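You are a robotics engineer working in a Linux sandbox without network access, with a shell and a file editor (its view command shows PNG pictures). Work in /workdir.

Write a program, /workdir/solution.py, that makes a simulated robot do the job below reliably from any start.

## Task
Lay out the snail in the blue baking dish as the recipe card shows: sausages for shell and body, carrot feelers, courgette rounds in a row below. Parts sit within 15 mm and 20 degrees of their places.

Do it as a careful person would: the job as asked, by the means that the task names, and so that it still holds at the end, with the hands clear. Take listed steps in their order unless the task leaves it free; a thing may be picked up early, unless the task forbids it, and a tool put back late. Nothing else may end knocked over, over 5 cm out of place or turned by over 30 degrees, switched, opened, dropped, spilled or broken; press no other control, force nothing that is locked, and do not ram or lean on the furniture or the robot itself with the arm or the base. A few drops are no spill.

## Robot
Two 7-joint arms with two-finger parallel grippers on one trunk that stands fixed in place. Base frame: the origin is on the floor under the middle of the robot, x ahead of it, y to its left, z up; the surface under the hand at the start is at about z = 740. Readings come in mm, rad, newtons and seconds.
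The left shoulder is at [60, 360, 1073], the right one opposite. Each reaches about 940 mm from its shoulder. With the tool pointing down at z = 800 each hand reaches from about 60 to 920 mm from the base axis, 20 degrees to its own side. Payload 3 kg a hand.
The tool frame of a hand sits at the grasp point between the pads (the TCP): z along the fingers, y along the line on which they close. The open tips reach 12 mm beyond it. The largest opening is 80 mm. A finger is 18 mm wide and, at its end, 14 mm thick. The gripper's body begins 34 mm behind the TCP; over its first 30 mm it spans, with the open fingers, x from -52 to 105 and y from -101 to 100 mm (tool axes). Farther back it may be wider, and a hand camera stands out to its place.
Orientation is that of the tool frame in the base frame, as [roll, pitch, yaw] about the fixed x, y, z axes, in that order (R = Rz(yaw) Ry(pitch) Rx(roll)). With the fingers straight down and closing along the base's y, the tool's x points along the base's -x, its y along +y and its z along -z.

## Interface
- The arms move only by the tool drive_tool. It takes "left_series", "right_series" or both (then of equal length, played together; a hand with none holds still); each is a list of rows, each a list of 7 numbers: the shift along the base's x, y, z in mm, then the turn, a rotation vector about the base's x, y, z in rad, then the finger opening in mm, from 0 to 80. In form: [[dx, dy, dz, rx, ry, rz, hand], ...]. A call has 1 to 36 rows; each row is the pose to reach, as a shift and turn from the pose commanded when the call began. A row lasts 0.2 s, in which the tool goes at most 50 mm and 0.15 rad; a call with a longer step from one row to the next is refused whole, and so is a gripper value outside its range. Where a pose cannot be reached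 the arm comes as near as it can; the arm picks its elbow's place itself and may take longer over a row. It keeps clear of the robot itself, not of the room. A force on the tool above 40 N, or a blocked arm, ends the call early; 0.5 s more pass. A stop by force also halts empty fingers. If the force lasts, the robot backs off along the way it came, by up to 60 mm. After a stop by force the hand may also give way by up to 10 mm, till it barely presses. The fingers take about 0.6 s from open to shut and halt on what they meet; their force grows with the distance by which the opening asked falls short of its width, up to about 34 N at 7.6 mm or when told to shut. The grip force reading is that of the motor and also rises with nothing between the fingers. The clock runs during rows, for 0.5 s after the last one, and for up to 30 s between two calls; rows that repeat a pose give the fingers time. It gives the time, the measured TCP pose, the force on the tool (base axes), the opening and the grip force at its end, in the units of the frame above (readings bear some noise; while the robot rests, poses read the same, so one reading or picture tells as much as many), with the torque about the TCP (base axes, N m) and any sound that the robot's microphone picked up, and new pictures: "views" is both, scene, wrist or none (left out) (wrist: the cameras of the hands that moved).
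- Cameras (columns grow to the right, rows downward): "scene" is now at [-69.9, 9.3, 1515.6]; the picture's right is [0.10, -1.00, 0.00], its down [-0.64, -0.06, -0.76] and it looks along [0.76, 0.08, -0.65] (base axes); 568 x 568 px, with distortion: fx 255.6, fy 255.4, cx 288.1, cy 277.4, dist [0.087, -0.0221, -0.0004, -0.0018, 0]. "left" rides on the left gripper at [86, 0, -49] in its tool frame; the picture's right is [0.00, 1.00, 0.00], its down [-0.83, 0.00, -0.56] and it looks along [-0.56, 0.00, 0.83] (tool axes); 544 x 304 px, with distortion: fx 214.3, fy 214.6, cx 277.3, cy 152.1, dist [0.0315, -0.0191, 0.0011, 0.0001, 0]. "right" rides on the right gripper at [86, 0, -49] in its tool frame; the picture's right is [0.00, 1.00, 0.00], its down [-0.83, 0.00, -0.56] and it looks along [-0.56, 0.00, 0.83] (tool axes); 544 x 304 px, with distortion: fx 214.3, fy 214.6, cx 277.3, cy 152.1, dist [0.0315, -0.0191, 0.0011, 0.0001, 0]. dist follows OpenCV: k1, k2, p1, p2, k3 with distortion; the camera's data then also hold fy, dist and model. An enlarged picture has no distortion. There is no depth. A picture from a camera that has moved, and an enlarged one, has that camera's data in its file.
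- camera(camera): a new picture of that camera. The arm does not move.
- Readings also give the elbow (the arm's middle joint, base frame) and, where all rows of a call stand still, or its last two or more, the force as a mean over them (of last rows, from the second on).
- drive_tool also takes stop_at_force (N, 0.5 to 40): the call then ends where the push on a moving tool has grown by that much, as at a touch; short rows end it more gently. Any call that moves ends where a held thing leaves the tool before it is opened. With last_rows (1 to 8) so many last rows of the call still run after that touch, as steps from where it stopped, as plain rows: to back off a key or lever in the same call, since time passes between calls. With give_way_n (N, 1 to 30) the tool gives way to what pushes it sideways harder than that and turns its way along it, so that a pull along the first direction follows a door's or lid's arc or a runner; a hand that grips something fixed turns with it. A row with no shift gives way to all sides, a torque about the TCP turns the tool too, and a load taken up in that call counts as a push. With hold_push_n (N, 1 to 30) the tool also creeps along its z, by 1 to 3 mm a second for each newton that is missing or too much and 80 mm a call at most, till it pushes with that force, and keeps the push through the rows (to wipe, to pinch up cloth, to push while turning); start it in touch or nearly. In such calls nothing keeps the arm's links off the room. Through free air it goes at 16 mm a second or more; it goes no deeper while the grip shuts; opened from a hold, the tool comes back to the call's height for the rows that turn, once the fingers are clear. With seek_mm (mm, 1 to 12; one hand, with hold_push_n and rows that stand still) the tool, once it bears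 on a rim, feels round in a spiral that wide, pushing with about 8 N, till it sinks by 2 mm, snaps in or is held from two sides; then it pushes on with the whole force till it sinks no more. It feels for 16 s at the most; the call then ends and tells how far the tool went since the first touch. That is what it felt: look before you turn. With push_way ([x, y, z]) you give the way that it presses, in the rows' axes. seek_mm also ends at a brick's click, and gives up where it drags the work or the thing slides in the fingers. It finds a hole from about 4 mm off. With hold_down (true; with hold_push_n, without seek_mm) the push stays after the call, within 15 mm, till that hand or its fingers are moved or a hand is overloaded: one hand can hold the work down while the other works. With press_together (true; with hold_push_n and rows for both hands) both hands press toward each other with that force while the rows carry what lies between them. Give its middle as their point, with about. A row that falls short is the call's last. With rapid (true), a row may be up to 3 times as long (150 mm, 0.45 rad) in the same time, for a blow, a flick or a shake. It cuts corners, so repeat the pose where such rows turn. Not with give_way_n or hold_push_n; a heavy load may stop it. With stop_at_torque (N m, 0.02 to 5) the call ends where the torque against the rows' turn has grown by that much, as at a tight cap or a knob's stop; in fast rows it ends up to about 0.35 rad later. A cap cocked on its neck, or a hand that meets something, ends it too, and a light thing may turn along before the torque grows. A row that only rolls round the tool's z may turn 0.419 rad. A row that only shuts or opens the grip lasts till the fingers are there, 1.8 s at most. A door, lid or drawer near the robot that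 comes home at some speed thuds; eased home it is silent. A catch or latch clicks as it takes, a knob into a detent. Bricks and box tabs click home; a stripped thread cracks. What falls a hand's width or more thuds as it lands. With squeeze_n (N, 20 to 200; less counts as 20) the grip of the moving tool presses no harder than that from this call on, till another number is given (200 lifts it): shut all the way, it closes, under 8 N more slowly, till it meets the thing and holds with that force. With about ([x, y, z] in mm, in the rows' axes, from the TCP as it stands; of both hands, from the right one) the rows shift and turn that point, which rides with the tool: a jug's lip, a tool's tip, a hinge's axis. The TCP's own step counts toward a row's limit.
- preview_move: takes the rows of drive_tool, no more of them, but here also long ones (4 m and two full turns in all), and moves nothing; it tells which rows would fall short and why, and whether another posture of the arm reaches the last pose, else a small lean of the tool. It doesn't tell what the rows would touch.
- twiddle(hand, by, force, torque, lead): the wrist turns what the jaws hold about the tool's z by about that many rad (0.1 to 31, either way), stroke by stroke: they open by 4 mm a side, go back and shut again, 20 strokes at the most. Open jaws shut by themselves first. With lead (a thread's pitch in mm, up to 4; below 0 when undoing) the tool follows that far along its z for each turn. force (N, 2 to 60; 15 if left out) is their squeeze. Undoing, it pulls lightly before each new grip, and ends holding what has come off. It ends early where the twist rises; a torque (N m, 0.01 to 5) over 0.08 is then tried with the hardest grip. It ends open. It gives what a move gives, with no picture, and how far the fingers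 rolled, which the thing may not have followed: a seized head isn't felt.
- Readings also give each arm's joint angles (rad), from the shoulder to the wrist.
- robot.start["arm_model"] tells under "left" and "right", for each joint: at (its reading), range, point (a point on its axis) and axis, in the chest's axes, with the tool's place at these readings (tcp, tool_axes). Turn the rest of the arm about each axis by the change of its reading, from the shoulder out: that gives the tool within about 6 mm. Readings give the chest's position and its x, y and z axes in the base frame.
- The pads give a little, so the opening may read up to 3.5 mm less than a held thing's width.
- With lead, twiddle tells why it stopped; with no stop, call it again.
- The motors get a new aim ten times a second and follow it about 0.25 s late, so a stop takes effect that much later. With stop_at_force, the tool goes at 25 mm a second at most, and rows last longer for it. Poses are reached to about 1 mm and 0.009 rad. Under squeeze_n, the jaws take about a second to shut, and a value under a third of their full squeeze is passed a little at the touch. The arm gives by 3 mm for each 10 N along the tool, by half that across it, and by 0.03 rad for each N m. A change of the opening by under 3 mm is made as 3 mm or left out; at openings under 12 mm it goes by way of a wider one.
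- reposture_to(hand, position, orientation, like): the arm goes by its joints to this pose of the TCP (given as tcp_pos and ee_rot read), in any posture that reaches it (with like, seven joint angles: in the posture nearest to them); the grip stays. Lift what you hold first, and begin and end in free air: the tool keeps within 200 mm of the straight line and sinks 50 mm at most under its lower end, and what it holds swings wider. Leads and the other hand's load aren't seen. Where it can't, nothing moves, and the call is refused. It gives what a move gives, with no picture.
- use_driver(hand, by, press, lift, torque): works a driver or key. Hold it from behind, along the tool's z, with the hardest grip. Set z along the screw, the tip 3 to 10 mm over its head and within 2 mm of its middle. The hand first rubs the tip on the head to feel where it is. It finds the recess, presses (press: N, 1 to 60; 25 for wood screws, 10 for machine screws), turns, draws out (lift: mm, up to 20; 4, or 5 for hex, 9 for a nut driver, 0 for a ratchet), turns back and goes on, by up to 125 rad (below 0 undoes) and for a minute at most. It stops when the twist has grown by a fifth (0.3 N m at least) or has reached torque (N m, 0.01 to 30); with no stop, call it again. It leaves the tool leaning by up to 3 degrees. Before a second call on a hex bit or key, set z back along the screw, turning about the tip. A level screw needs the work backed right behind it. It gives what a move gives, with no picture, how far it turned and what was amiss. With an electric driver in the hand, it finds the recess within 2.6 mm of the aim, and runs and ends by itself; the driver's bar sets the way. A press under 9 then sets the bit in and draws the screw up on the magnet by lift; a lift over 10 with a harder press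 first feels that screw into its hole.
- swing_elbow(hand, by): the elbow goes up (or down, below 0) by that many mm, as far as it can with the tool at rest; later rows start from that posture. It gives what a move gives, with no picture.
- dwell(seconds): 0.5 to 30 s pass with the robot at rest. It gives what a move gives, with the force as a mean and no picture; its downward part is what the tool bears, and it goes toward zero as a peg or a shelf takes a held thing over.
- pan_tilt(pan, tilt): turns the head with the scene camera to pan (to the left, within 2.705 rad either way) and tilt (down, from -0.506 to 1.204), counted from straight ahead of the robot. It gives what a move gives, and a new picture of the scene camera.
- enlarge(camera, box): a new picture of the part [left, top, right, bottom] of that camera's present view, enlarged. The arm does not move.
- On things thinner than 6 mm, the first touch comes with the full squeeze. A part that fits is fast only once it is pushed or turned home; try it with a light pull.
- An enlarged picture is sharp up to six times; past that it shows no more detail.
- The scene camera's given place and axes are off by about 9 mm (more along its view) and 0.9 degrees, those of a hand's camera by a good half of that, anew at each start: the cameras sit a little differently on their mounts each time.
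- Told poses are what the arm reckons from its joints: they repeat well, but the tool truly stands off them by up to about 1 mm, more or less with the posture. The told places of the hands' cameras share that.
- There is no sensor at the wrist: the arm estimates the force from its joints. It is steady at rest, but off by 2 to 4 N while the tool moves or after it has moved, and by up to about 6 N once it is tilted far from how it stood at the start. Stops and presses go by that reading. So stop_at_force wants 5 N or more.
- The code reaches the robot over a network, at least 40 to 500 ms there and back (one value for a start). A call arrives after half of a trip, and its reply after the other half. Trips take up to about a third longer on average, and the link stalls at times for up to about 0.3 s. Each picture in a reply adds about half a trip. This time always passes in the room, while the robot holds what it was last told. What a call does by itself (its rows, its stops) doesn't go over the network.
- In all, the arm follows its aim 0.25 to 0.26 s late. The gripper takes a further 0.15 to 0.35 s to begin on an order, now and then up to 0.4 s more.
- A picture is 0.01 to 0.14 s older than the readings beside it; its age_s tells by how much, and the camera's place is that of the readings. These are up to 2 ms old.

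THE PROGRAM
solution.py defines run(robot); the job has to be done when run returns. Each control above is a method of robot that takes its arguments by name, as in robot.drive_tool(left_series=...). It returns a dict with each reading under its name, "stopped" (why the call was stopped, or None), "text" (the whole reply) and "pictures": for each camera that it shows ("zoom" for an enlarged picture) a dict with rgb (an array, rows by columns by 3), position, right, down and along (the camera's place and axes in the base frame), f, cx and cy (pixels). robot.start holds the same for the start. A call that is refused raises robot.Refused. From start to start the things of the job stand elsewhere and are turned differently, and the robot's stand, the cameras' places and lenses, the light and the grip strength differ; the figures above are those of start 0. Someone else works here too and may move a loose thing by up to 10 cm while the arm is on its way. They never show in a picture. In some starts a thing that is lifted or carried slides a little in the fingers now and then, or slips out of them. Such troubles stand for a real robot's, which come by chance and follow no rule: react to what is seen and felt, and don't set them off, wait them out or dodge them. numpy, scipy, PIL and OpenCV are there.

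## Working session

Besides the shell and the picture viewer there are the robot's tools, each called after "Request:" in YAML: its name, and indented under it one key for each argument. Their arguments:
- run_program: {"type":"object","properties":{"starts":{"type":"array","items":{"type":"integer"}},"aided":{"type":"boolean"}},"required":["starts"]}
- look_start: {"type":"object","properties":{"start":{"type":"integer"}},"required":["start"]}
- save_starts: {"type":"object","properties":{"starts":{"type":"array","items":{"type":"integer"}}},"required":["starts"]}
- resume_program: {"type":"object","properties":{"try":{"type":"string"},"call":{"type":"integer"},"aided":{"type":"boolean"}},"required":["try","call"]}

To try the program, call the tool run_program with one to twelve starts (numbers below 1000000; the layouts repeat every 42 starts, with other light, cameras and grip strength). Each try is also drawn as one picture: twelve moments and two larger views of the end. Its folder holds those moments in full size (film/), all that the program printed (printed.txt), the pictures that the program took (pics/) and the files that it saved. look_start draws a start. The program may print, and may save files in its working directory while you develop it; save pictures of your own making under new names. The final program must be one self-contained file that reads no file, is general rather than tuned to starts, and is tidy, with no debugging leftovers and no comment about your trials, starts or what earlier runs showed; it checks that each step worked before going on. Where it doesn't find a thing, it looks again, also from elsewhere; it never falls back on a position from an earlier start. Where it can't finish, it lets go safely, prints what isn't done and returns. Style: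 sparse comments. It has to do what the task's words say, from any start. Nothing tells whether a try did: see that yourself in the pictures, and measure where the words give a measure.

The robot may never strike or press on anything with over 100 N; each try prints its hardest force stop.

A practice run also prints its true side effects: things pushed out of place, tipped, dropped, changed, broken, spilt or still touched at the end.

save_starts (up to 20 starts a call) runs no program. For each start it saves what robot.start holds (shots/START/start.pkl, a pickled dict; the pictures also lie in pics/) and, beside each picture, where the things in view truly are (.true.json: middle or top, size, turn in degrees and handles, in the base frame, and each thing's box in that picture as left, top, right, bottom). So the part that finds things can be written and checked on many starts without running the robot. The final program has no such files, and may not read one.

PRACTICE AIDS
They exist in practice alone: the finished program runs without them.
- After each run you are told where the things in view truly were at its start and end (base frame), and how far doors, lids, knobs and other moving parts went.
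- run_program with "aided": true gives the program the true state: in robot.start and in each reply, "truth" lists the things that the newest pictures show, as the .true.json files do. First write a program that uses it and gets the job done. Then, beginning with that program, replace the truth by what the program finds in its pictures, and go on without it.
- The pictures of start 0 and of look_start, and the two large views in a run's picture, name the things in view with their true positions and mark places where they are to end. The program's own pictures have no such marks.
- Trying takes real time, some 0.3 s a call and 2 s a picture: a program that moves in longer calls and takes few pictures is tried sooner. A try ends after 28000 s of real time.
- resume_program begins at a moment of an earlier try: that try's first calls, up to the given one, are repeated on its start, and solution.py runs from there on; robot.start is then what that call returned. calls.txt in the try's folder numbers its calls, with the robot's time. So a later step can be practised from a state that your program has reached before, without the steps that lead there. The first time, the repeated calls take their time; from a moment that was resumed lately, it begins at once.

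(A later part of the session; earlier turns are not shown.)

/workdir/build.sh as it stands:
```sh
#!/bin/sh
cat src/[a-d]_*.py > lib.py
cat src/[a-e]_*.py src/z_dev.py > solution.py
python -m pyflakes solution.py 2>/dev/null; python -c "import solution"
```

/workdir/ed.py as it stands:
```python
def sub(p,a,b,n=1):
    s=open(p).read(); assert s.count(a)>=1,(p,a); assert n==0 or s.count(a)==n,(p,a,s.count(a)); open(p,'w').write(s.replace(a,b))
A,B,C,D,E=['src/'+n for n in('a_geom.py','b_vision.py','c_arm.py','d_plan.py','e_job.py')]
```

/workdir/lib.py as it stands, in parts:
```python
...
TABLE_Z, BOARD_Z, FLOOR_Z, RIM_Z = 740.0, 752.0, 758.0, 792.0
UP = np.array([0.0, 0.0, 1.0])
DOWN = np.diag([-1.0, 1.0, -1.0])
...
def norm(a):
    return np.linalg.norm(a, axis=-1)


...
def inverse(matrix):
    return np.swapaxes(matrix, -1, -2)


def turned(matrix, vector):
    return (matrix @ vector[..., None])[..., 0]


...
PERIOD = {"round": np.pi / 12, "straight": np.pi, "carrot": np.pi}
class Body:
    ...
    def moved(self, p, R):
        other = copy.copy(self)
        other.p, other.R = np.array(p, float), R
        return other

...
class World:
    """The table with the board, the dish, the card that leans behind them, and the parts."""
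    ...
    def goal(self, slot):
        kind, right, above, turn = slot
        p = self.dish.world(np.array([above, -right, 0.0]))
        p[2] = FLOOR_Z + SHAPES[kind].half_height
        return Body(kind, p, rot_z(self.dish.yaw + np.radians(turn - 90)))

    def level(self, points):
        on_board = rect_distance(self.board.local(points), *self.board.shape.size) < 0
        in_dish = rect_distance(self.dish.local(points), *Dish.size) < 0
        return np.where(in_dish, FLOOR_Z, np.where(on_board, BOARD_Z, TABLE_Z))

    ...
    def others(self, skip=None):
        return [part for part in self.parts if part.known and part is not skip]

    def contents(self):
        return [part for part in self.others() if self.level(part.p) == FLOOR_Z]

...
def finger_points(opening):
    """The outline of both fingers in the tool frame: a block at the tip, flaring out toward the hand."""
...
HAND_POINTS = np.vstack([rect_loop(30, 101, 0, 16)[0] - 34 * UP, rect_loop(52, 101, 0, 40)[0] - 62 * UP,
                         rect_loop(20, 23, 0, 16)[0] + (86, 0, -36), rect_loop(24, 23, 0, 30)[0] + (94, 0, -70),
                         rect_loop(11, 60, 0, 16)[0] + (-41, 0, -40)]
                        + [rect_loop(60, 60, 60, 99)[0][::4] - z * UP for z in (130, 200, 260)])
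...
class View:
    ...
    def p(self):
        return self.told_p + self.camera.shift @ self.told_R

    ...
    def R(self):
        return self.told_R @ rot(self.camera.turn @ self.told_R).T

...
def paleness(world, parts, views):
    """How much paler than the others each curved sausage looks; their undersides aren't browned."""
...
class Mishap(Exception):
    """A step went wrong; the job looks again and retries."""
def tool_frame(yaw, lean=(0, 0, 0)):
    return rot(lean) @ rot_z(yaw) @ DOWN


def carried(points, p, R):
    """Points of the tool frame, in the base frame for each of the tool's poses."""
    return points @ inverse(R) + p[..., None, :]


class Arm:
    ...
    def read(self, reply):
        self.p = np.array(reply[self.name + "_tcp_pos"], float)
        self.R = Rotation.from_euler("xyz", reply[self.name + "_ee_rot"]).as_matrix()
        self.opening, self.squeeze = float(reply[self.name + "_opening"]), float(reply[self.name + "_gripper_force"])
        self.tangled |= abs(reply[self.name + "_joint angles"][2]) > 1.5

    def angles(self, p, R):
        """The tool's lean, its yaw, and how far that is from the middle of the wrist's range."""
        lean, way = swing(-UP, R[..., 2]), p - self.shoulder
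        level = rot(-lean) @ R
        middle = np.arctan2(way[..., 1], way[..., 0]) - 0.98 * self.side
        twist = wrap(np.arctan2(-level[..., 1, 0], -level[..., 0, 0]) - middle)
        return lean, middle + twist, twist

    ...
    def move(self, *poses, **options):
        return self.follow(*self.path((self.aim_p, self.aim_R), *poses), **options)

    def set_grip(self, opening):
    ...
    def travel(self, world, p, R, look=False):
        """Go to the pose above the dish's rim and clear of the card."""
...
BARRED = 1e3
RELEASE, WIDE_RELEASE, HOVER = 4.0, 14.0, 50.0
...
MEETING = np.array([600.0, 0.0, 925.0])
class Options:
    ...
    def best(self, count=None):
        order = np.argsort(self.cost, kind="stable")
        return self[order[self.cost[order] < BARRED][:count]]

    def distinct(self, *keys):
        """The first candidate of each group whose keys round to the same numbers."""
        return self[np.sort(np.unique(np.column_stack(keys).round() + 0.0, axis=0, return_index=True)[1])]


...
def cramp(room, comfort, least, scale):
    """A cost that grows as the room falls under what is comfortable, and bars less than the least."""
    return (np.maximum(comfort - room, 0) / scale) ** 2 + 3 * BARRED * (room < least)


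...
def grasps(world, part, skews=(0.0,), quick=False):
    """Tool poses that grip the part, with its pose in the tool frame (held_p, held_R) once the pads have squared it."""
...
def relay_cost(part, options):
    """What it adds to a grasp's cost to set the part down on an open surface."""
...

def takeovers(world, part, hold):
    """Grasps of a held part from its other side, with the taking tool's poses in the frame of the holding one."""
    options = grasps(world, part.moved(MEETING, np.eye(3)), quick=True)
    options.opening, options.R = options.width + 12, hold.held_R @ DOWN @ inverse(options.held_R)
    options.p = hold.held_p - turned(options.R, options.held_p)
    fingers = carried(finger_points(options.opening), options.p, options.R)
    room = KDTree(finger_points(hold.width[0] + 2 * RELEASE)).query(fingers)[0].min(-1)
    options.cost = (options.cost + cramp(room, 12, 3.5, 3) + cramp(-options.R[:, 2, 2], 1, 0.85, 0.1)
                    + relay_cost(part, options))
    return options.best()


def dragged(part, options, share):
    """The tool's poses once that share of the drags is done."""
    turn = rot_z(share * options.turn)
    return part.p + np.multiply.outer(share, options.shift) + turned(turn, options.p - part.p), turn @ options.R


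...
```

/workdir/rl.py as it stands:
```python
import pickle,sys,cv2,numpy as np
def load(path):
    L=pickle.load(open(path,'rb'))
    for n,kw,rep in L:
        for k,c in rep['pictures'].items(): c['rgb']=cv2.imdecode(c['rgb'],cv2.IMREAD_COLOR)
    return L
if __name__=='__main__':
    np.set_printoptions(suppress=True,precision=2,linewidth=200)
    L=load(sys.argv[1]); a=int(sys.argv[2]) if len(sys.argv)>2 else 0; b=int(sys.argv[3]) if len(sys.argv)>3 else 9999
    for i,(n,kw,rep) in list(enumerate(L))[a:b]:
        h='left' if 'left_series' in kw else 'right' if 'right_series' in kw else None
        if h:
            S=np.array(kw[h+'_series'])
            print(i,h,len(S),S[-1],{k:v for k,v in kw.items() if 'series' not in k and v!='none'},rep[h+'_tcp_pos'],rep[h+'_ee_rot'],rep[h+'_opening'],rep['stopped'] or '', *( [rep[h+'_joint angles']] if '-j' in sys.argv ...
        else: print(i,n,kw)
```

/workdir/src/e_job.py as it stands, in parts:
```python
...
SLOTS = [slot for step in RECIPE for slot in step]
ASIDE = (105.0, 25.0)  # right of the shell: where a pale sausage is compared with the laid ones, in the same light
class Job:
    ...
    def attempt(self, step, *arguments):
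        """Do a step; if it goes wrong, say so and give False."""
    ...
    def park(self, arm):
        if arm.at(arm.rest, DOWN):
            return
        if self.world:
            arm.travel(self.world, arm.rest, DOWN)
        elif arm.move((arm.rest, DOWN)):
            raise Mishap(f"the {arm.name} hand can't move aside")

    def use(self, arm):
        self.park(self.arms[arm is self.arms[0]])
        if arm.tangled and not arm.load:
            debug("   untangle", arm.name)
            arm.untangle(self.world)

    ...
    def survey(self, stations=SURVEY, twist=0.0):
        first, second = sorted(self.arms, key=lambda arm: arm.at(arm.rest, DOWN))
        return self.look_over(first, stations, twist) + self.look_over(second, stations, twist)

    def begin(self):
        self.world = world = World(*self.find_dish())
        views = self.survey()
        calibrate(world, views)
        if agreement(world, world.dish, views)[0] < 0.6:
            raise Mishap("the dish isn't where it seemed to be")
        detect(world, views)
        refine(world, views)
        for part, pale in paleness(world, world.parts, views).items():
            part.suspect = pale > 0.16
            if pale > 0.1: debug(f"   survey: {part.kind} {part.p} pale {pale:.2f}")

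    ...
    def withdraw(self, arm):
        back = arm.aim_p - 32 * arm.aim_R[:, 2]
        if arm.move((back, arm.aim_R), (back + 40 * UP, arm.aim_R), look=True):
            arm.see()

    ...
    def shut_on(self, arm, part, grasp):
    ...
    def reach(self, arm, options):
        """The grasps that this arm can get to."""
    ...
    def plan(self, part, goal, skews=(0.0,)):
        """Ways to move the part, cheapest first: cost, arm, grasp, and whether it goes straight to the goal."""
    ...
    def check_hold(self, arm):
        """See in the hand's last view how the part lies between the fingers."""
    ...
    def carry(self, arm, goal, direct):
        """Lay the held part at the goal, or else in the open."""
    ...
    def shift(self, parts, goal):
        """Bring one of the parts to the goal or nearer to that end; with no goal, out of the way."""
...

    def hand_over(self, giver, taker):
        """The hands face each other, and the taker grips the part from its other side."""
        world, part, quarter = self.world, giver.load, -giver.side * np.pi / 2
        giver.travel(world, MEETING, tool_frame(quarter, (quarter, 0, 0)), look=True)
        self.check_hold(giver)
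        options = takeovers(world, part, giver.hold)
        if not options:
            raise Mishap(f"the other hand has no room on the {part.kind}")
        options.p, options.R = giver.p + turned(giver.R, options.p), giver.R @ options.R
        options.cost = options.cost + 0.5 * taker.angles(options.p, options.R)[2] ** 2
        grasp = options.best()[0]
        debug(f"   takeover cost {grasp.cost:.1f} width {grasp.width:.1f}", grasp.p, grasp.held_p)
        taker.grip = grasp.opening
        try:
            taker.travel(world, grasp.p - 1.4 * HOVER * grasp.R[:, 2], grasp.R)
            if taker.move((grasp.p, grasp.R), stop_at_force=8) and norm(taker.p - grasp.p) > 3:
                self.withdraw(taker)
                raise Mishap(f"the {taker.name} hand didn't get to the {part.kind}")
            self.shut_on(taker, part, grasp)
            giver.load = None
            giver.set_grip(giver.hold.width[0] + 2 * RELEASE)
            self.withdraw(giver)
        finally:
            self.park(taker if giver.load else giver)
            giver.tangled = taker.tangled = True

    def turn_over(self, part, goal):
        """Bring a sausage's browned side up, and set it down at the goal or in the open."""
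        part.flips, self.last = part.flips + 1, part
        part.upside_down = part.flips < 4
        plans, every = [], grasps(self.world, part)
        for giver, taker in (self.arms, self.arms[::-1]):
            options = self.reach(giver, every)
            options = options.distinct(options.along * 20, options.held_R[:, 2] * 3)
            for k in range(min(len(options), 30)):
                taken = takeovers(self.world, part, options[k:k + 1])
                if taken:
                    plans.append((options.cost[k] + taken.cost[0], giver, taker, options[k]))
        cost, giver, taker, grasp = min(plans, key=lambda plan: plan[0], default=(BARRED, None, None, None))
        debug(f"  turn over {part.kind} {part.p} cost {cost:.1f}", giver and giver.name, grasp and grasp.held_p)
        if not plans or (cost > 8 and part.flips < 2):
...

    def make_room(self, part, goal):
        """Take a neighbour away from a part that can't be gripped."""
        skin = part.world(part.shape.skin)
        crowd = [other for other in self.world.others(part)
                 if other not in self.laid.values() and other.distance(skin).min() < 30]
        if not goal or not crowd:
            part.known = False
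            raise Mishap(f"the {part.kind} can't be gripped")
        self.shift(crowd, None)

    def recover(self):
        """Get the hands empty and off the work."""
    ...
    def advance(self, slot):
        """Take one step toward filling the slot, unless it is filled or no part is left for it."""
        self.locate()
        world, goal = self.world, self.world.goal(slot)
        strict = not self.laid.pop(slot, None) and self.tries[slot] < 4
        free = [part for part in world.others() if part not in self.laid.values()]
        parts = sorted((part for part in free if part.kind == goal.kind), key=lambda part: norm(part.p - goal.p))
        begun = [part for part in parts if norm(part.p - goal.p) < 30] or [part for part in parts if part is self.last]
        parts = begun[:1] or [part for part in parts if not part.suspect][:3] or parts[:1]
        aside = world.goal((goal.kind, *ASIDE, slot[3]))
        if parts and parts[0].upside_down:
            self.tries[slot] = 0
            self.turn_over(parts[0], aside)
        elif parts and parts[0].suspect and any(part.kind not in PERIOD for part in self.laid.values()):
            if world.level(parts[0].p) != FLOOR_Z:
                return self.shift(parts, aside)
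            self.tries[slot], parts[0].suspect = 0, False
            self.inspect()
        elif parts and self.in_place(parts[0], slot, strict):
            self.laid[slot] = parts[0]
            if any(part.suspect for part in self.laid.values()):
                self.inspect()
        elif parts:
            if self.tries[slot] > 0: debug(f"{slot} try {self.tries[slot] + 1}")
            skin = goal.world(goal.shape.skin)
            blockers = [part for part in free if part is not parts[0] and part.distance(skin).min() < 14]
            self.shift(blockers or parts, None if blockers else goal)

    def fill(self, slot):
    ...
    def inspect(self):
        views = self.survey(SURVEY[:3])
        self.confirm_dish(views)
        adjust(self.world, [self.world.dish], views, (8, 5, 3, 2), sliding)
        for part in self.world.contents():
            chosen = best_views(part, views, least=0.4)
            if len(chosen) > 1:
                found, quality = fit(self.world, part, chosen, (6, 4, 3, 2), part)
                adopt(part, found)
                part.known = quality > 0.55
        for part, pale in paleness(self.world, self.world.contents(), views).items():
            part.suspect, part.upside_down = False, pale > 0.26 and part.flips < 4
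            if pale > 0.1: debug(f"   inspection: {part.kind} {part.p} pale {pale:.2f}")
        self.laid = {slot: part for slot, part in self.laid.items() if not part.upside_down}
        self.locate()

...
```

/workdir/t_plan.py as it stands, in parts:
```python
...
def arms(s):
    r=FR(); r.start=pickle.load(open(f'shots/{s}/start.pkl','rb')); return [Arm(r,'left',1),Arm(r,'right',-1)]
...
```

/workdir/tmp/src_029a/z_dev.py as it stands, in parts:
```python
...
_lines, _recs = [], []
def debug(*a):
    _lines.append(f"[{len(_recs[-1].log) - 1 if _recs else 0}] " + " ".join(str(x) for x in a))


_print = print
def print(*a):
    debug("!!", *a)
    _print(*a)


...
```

```bash
cd /workdir; cat > t_dg.py <<'EOF'
import sys,pickle,numpy as np,re
np.set_printoptions(suppress=True,precision=1,linewidth=220)
for d in sys.argv[1:]:
    L=pickle.load(open(f'runs/{d}/log.pkl','rb')); txt=open(f'runs/{d}/debug.txt').read()
    kinds=[(int(a),b) for a,b in re.findall(r'\[(\d+)\]   turn over (\w+)',txt)]
    both=lambda r: r.get('left_gripper_force',0)>8 and r.get('right_gripper_force',0)>8 and min(r['left_opening'],r['right_opening'])>5
    for i in range(1,len(L)-1):
        r,q=L[i][2],L[i-1][2]
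        if both(r) and not both(q):
            j=i
            while both(L[j+1][2]): j+=1
            e=L[j][2]; n=L[j+1][2]
            f=lambda r,a,k='_ft_force': np.array(r[a+k])-np.array(q[a+k])
            F=lambda r: np.linalg.norm(f(r,'left')-f(r,'right'))/2
            D=lambda r: np.linalg.norm(f(r,'left','_tcp_pos')-f(r,'right','_tcp_pos'))
            print(d,i,[k for a,k in kinds if a<i][-1],f"F {F(r):.1f} -> {F(e):.1f}  shift {D(r):.1f} -> {D(e):.1f} snap {np.linalg.norm(f(e,'left','_tcp_pos')-f(e,'right','_tcp_pos')-f(n,'left','_tcp_pos')+f(n,'right','_tcp_pos')):.1f} openings",q['left_opening'],q['right_opening'],'|',e['left_opening'],e['right_opening'],'|',n['left_opening'],n['right_opening'])
EOF
python t_dg.py 030_start0 031_start0 031_start1 031_start4 031_start8; python rl.py runs/031_start0/log.pkl 126 129 -j
cat > solution.py <<'EOF'
import numpy as np
def show(r):
    print(r["time_s"], *[f'{a} {r[a+"_tcp_pos"]} F{r[a+"_ft_force"]} T{r[a+"_torque"]} o{r[a+"_opening"]} g{r[a+"_gripper_force"]}' for a in ("left", "right")], r.get("stopped"))
    return r
def run(robot):
    show(robot.start)
    show(robot.drive_tool(left_series=[[1.4, 1.0, 1.5, 0, 0, 0, 0]] * 2, right_series=[[-1.6, 0.4, -2.5, 0, 0, 0, 0]] * 2))
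    show(robot.drive_tool(left_series=[[0, 0, 0, 0, 0, 0, 24]] * 2))
EOF
```

```text
030_start0 28 long F 0.7 -> 0.7  shift 0.2 -> 0.2 snap 0.3 openings 17.4 31.7 | 17.3 17.3 | 27.2 16.7
031_start0 97 short F 2.3 -> 2.3  shift 1.4 -> 1.4 snap 2.6 openings 16.9 31.0 | 17.0 18.1 | 27.1 16.8
031_start0 145 horseshoe F 7.1 -> 7.1  shift 6.2 -> 6.2 snap 5.6 openings 16.2 31.8 | 16.4 16.0 | 28.3 15.4
031_start1 29 long F 0.6 -> 0.6  shift 0.9 -> 0.9 snap 1.6 openings 17.5 31.5 | 17.5 18.2 | 27.4 16.7
031_start1 85 short F 1.3 -> 1.3  shift 2.2 -> 2.2 snap 1.3 openings 17.1 31.9 | 17.1 17.9 | 27.7 16.0
031_start1 105 tight F 0.9 -> 0.9  shift 0.7 -> 0.7 snap 1.0 openings 35.0 46.7 | 25.5 47.1 | 22.0 60.0
031_start1 128 horseshoe F 3.8 -> 3.8  shift 4.8 -> 4.8 snap 5.1 openings 16.0 31.9 | 16.0 16.3 | 27.7 16.0
031_start4 30 long F 0.9 -> 0.9  shift 1.3 -> 1.3 snap 0.2 openings 17.7 31.1 | 17.7 18.3 | 27.8 17.7
031_start4 50 short F 0.7 -> 0.7  shift 0.4 -> 0.4 snap 0.2 openings 17.6 30.7 | 17.8 18.5 | 27.9 17.2
031_start4 68 tight F 0.5 -> 0.5  shift 0.7 -> 0.7 snap 0.6 openings 47.7 36.1 | 47.3 23.8 | 59.3 22.3
031_start4 87 horseshoe F 7.2 -> 7.2  shift 5.5 -> 5.5 snap 6.0 openings 16.4 32.1 | 16.4 16.2 | 28.2 16.3
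031_start8 30 long F 0.9 -> 0.9  shift 1.0 -> 1.0 snap 0.8 openings 18.7 31.7 | 18.7 18.0 | 27.7 17.6
031_start8 50 short F 3.9 -> 3.9  shift 1.2 -> 1.2 snap 1.5 openings 31.7 17.6 | 18.4 17.6 | 17.3 27.7
031_start8 70 tight F 2.4 -> 2.4  shift 2.1 -> 2.1 snap 2.4 openings 47.5 35.6 | 47.5 24.1 | 59.8 22.3
031_start8 100 horseshoe F 2.9 -> 2.9  shift 1.8 -> 1.8 snap 1.1 openings 18.7 32.4 | 19.1 20.5 | 28.4 18.4
126 left 29 [ 114.32 -478.85  162.27   -1.51    1.13    0.79    0.  ] {'views': 'wrist'} [599.8, -0.4, 924.7] [1.632, 1.567, 0.061] 46.6  [-0.63, 1.061, 1.093, 1.993, 1.223, 0.728, -2.592]
127 right 24 [  11.28  481.82 -120.17    2.12    0.01    0.02   35.35] {} [599.0, -75.9, 942.8] [1.026, 0.019, -3.126] 35.8 stopped in row 24 (right hand): the arm was blocked (hand on something outside); the commanded pose is now the measured one [-0.293, 0.904, 0.459, 1.909, 1.623, 1.754, -1.197]
128 right 23 [  -9.   -484.1    67.2    -2.12   -0.01   -0.03   35.35] {} [589.8, -559.7, 1010.8] [3.139, 0.002, -3.14] 35.8  [-0.358, 0.119, -0.002, 2.082, 0.002, 0.941, -0.363]
```

Request:
resume_program:
  try: "031_start1"
  call: 128

```text
start 1: the program ran to its end; ended at 427 s after 2 calls; force stops 0; side effects: snail curl1 broken; snail curl1 is still touched; picture: runs/039_start1/film.png
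truly, at the start (base frame, mm): tight curled sausage middle [532.0, 265.0, 752.0], turned 86.0 degrees; horseshoe sausage middle [877.0, 540.0, 761.0], turned -136.0 degrees; short curved sausage middle [545.0, 379.0, 760.0], turned 24.0 degrees; short curved sausage middle [715.0, 433.0, 761.0], turned 86.0 degrees; long curved sausage middle [736.0, 556.0, 759.0], turned 101.0 degrees; long curved sausage middle [591.0, 503.0, 761.0], turned 69.0 degrees; straight sausage middle [514.0, -194.0, 749.0], turned -72.0 degrees; straight sausage middle [790.0, -272.0, 761.0], turned 0.0 degrees; carrot stick middle [901.0, -190.0, 755.0], turned 31.0 degrees; carrot stick middle [703.0, -322.0, 746.0], turned -170.0 degrees; courgette round middle [784.0, -107.0, 759.0], turned -13.0 degrees; courgette round middle [879.0, -268.0, 759.0], turned 147.0 degrees; courgette round middle [720.0, -125.0, 759.0], turned 10.0 degrees; courgette round middle [772.0, -205.0, 759.0], turned 0.0 degrees; courgette round middle [516.0, -89.0, 747.0], turned -38.0 degrees; courgette round middle [657.0, -216.0, 759.0], turned 160.0 degrees
truly, at the end (base frame, mm): tight curled sausage middle [658.0, 189.0, 767.0], turned 2.0 degrees; horseshoe sausage middle [630.0, -7.0, 956.0], turned 175.0 degrees; short curved sausage middle [545.0, 379.0, 760.0], turned 24.0 degrees; short curved sausage middle [680.0, 157.0, 767.0], turned 25.0 degrees; long curved sausage middle [736.0, 556.0, 759.0], turned 101.0 degrees; long curved sausage middle [682.0, 57.0, 767.0], turned 81.0 degrees; straight sausage middle [514.0, -194.0, 749.0], turned -72.0 degrees; straight sausage middle [790.0, -272.0, 761.0], turned 0.0 degrees; carrot stick middle [703.0, -322.0, 746.0], turned -170.0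 degrees; courgette round middle [772.0, -205.0, 759.0], turned 0.0 degrees; courgette round middle [516.0, -89.0, 747.0], turned -38.0 degrees; courgette round middle [657.0, -216.0, 759.0], turned 160.0 degrees; courgette round middle [616.0, -134.0, 759.0], turned -105.0 degrees; blue baking dish middle [720.0, 121.0, 772.0], turned -90.0 degrees; white prep board middle [720.0, 120.0, 746.0], turned -90.0 degrees; recipe card middle [1012.0, 93.0, 873.0], turned -89.0 degrees
423.3 left [601.4, 1.2, 926.8] F[6.1, -1.5, 1.4] T[-0.43, -0.06, -0.15] o16.0 g17.5 right [661.6, -15.9, 946.9] F[-5.9, 0.7, 0.2] T[-0.09, -0.64, -0.32] o16.3 g16.9 None
424.9 left [602.6, 2.0, 928.3] F[5.2, -1.5, 2.6] T[-0.53, -0.02, -0.16] o15.2 g17.5 right [660.5, -16.2, 945.1] F[-6.6, 0.3, 1.1] T[0.03, -0.47, -0.29] o15.2 g18.0 None
426.7 left [602.8, 1.7, 928.4] F[1.7, -1.4, -2.4] T[-0.49, 0.1, -0.04] o23.9 g0.1 right [661.6, -15.9, 946.7] F[-3.6, 0.8, 2.4] T[-0.06, -0.38, -0.41] o14.8 g19.0 None
```

```bash
cd /workdir; export OMP_NUM_THREADS=1; python - <<'EOF'
from ed import *
s=open(D).read(); a=s.index('def takeovers('); b=s.index('def dragged(')
s=s[:a]+'''def meeting_frame(arm):
    quarter = -arm.side * np.pi / 2
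    return tool_frame(quarter, (quarter, 0, 0))


def takeovers(world, taker, part, hold, p, R):
    """Grasps from its other side, of a part that the other hand holds out at that pose."""
    options = grasps(world, part.moved(p, np.eye(3)), quick=True)
    options.opening, options.R = options.width + 11, R @ hold.held_R @ DOWN @ inverse(options.held_R)
    options.p = p + turned(R, hold.held_p) - turned(options.R, options.held_p)
    fingers = carried(finger_points(options.opening), options.p, options.R)
    room = KDTree(carried(finger_points(hold.width[0] + 2 * RELEASE), p, R)).query(fingers)[0].min(-1)
    lowest = carried(HAND_POINTS, options.p - HOVER * options.R[..., 2], options.R)[..., 2].min(-1)
    options.cost = (options.cost + cramp(room, 12, 6, 2.5) + cramp(-options.R[..., 2] @ R[:, 2], 1, 0.85, 0.1)
                    + cramp(lowest - RIM_Z, 20, 8, 12) + 0.5 * taker.angles(options.p, options.R)[2] ** 2
                    + relay_cost(part, options))
    return options.best()


'''+s[b:]
open(D,'w').write(s)
s=open(E).read(); a=s.index('    def hand_over('); b=s.index('    def make_room(')
s=s[:a]+'''    def hand_over(self, giver, taker):
        """The hands face each other, and the taker grips the part from its other side."""
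        world, part = self.world, giver.load
        giver.travel(world, giver.aim_p + HOVER * UP, giver.aim_R, look=True)
        self.check_hold(giver)
        giver.travel(world, MEETING, meeting_frame(giver))
        options = takeovers(world, taker, part, giver.hold, giver.p, giver.R)
        if not options:
            raise Mishap(f"the {taker.name} hand has no room on the {part.kind}")
        grasp = options[0]
        debug(f"   takeover cost {grasp.cost:.1f} width {grasp.width:.1f}", grasp.p, grasp.held_p)
        taker.grip = grasp.opening
        try:
            taker.travel(world, grasp.p - 1.4 * HOVER * grasp.R[:, 2], grasp.R)
            if taker.move((grasp.p, grasp.R), stop_at_force=8) and norm(taker.p - grasp.p) > 3:
                self.withdraw(taker)
                raise Mishap(f"the {taker.name} hand didn't get to the {part.kind}")
            self.shut_on(taker, part, grasp)
            giver.load = None
            giver.set_grip(giver.hold.width[0] + 2 * RELEASE)
            self.withdraw(giver)
        finally:
            self.park(taker if giver.load else giver)
            giver.tangled = taker.tangled = True

    def turn_over(self, part, goal):
        """Bring a sausage's browned side up, and set it down at the goal or in the open."""
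        part.flips, self.last = part.flips + 1, part
        part.upside_down = part.flips < 4
        plans, every = [], grasps(self.world, part)
        for giver, taker in (self.arms, self.arms[::-1]):
            options = self.reach(giver, every)
            options = options.distinct(options.along * 20, options.held_R[:, 2] * 3)
            for k in range(min(len(options), 30)):
                taken = takeovers(self.world, taker, part, options[k:k + 1], MEETING, meeting_frame(giver))
                if taken:
                    plans.append((options.cost[k] + taken.cost[0], giver, taker, options[k]))
        cost, giver, taker, grasp = min(plans, key=lambda plan: plan[0], default=(BARRED, None, None, None))
        debug(f"  turn over {part.kind} {part.p} cost {cost:.1f}", giver and giver.name, grasp and grasp.held_p)
        if not part.flat or cost > 10:
            return self.shift([part], goal)
        if taker.tangled:
            self.use(taker)
        self.pick(giver, part, grasp)
        self.hand_over(giver, taker)
        part.upside_down, part.suspect = False, True
        self.carry(taker, goal, True)

'''+s[b:]
open(E,'w').write(s)
sub(E,'''        elif parts and parts[0].suspect and any(part.kind not in PERIOD for part in self.laid.values()):''','''        elif parts and parts[0].suspect:''')
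sub(E,'''            if any(part.suspect for part in self.laid.values()):
                self.inspect()
''','')
sub(E,'part.suspect = pale > 0.16','part.suspect = part.shape.rocks and pale > 0.16')
sub(E,'False, pale > 0.26 and part.flips < 4','False, part.shape.rocks and pale > 0.26 and part.flips < 4')
EOF
./build.sh; cat > t_flip2.py <<'EOF'
import pickle,time,numpy as np,solution as S
from solution import *
class Rb:
    Refused=KeyError
    start=pickle.load(open('shots/0/start.pkl','rb'))
class Stop(Exception): pass
for dish in ((720,120),(670,-30),(720,170),(720,-30)):
  for k in (8,9,10,11,12):
    job=Job(Rb); w=job.world=World(*dish,0)
    for a in job.arms: a.p,a.R=a.rest,DOWN
    for j in range(k+1):
        g=w.goal(SLOTS[j]); w.parts[j].p,w.parts[j].R,w.parts[j].known=g.p,g.R,True
    part=w.parts[k]; aside=w.goal((part.kind,*ASIDE,SLOTS[k][3])); part.p=aside.p
    def pick(*a): raise Stop
    job.pick=pick; job.shift=lambda *a: S._lines.append(' -> relay')
    del S._lines[:]; t=time.time()
    try: job.turn_over(part,aside)
    except Stop: pass
    S._print(dish,''.join(S._lines),f'{time.time()-t:.1f}s', [(round(p[0],1),p[1].name,p[3]) for p in job.plan(part,w.goal(SLOTS[k]))][:2])
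EOF
python t_flip2.py
```

```text
(720, 120) [0]   turn over tight [745.  15. 767.] cost 2.6 left [-0.   1.9  5.9] 0.2s [(np.float64(1.2), 'left', True), (np.float64(2.8), 'left', False)]
(720, 120) [0]   turn over long [745.  15. 767.] cost 1.6 right [-24.3 -11.1   5.9] 2.0s [(np.float64(2.4), 'left', True), (np.float64(2.8), 'left', False)]
(720, 120) [0]   turn over long [745.  15. 767.] cost 1.7 right [-24.3 -11.1   5.9] 1.9s [(np.float64(2.3), 'left', True), (np.float64(2.8), 'left', False)]
(720, 120) [0]   turn over short [745.  15. 767.] cost 5.1 right [-24.7  10.4   5.9] 1.8s [(np.float64(2.2), 'left', True), (np.float64(2.8), 'left', False)]
(720, 120) [0]   turn over short [745.  15. 767.] cost 5.1 left [-24.7  10.4   5.9] 1.9s [(np.float64(2.1), 'left', True), (np.float64(2.8), 'left', False)]
(670, -30) [0]   turn over tight [ 695. -135.  767.] cost 2.6 right [-0.   1.9  5.9] 0.1s [(np.float64(1.2), 'right', True), (np.float64(1.9), 'left', True)]
(670, -30) [0]   turn over long [ 695. -135.  767.] cost 1.6 right [-24.3 -11.1   5.9] 1.8s [(np.float64(2.6), 'left', True), (np.float64(2.8), 'right', True)]
(670, -30) [0]   turn over long [ 695. -135.  767.] cost 1.7 right [-24.3 -11.1   5.9] 1.9s [(np.float64(2.3), 'right', True), (np.float64(2.8), 'right', False)]
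(670, -30) [0]   turn over short [ 695. -135.  767.] cost 5.1 right [-24.7  10.4   5.9] 1.9s [(np.float64(2.2), 'right', True), (np.float64(2.8), 'right', False)]
(670, -30) [0]   turn over short [ 695. -135.  767.] cost 5.1 left [-24.7  10.4   5.9] 1.9s [(np.float64(2.1), 'right', True), (np.float64(2.4), 'left', True)]
(720, 170) [0]   turn over tight [745.  65. 767.] cost 2.6 left [-0.   1.9  5.9] 0.1s [(np.float64(1.2), 'left', True), (np.float64(2.8), 'left', False)]
(720, 170) [0]   turn over long [745.  65. 767.] cost 1.7 left [-24.3 -11.1   5.9] 1.8s [(np.float64(2.4), 'left', True), (np.float64(2.8), 'left', False)]
(720, 170) [0]   turn over long [745.  65. 767.] cost 1.7 right [-24.3 -11.1   5.9] 1.8s [(np.float64(2.3), 'left', True), (np.float64(2.8), 'left', False)]
(720, 170) [0]   turn over short [745.  65. 767.] cost 5.1 right [-24.7  10.4   5.9] 1.8s [(np.float64(2.2), 'left', True), (np.float64(2.8), 'left', False)]
(720, 170) [0]   turn over short [745.  65. 767.] cost 5.1 left [-24.7  10.4   5.9] 1.7s [(np.float64(2.1), 'left', True), (np.float64(2.8), 'left', False)]
(720, -30) [0]   turn over tight [ 745. -135.  767.] cost 2.6 right [-0.   1.9  5.9] 0.1s [(np.float64(1.3), 'right', True), (np.float64(2.8), 'right', False)]
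(720, -30) [0]   turn over long [ 745. -135.  767.] cost 1.6 right [-24.3 -11.1   5.9] 1.6s [(np.float64(2.8), 'right', False), (np.float64(3.2), 'left', True)]
(720, -30) [0]   turn over long [ 745. -135.  767.] cost 1.7 right [-24.3 -11.1   5.9] 1.3s [(np.float64(2.3), 'right', True), (np.float64(2.8), 'right', False)]
(720, -30) [0]   turn over short [ 745. -135.  767.] cost 5.1 right [-24.7  10.4   5.9] 1.1s [(np.float64(2.8), 'right', True), (np.float64(2.8), 'right', False)]
(720, -30) [0]   turn over short [ 745. -135.  767.] cost 5.4 left [-23.9  10.4  13.9] 1.5s [(np.float64(2.1), 'right', True), (np.float64(2.8), 'right', False)]
```

```bash
cd /workdir; cat > exp2.py <<'EOF'


def _run(robot):
    job = Job(robot)
    job.begin()
    world = job.world
    def tried(step, *a):
        if not job.attempt(step, *a):
            job.recover()
        job.attempt(job.locate)
    job.fill(SLOTS[7])
    for slot in (SLOTS[8], SLOTS[9], SLOTS[11]):
        parts = [p for p in world.others() if p.kind == slot[0]]
        parts.sort(key=lambda p: min([q[0] for q in job.plan(p, None)] + [99]))
        part, aside = parts[0], world.goal((slot[0], *ASIDE, slot[3]))
        for _ in range(4):
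            if world.level(part.p) != FLOOR_Z:
                tried(job.shift, [part], aside)
        for n in range(3):
            part.flips, part.suspect = 0, False
            tried(job.turn_over, part, aside)
            done = part.suspect
            for _ in range(2):
                if world.level(part.p) != FLOOR_Z:
                    tried(job.shift, [part], aside)
            if n < 2:
                views = job.survey(SURVEY[:3])
                debug("   VERDICT", n, done, {p.kind: round(float(v), 2) for p, v in paleness(world, world.contents(), views).items()})
        part.flips, part.suspect, part.upside_down = 9, False, False
        if slot is not SLOTS[11]:
            tried(job.shift, [part], None)
    for arm in job.arms:
        job.attempt(job.park, arm)
EOF
./build.sh; cat exp2.py >> solution.py; python -c "import solution"
```

```text
(no output)
```

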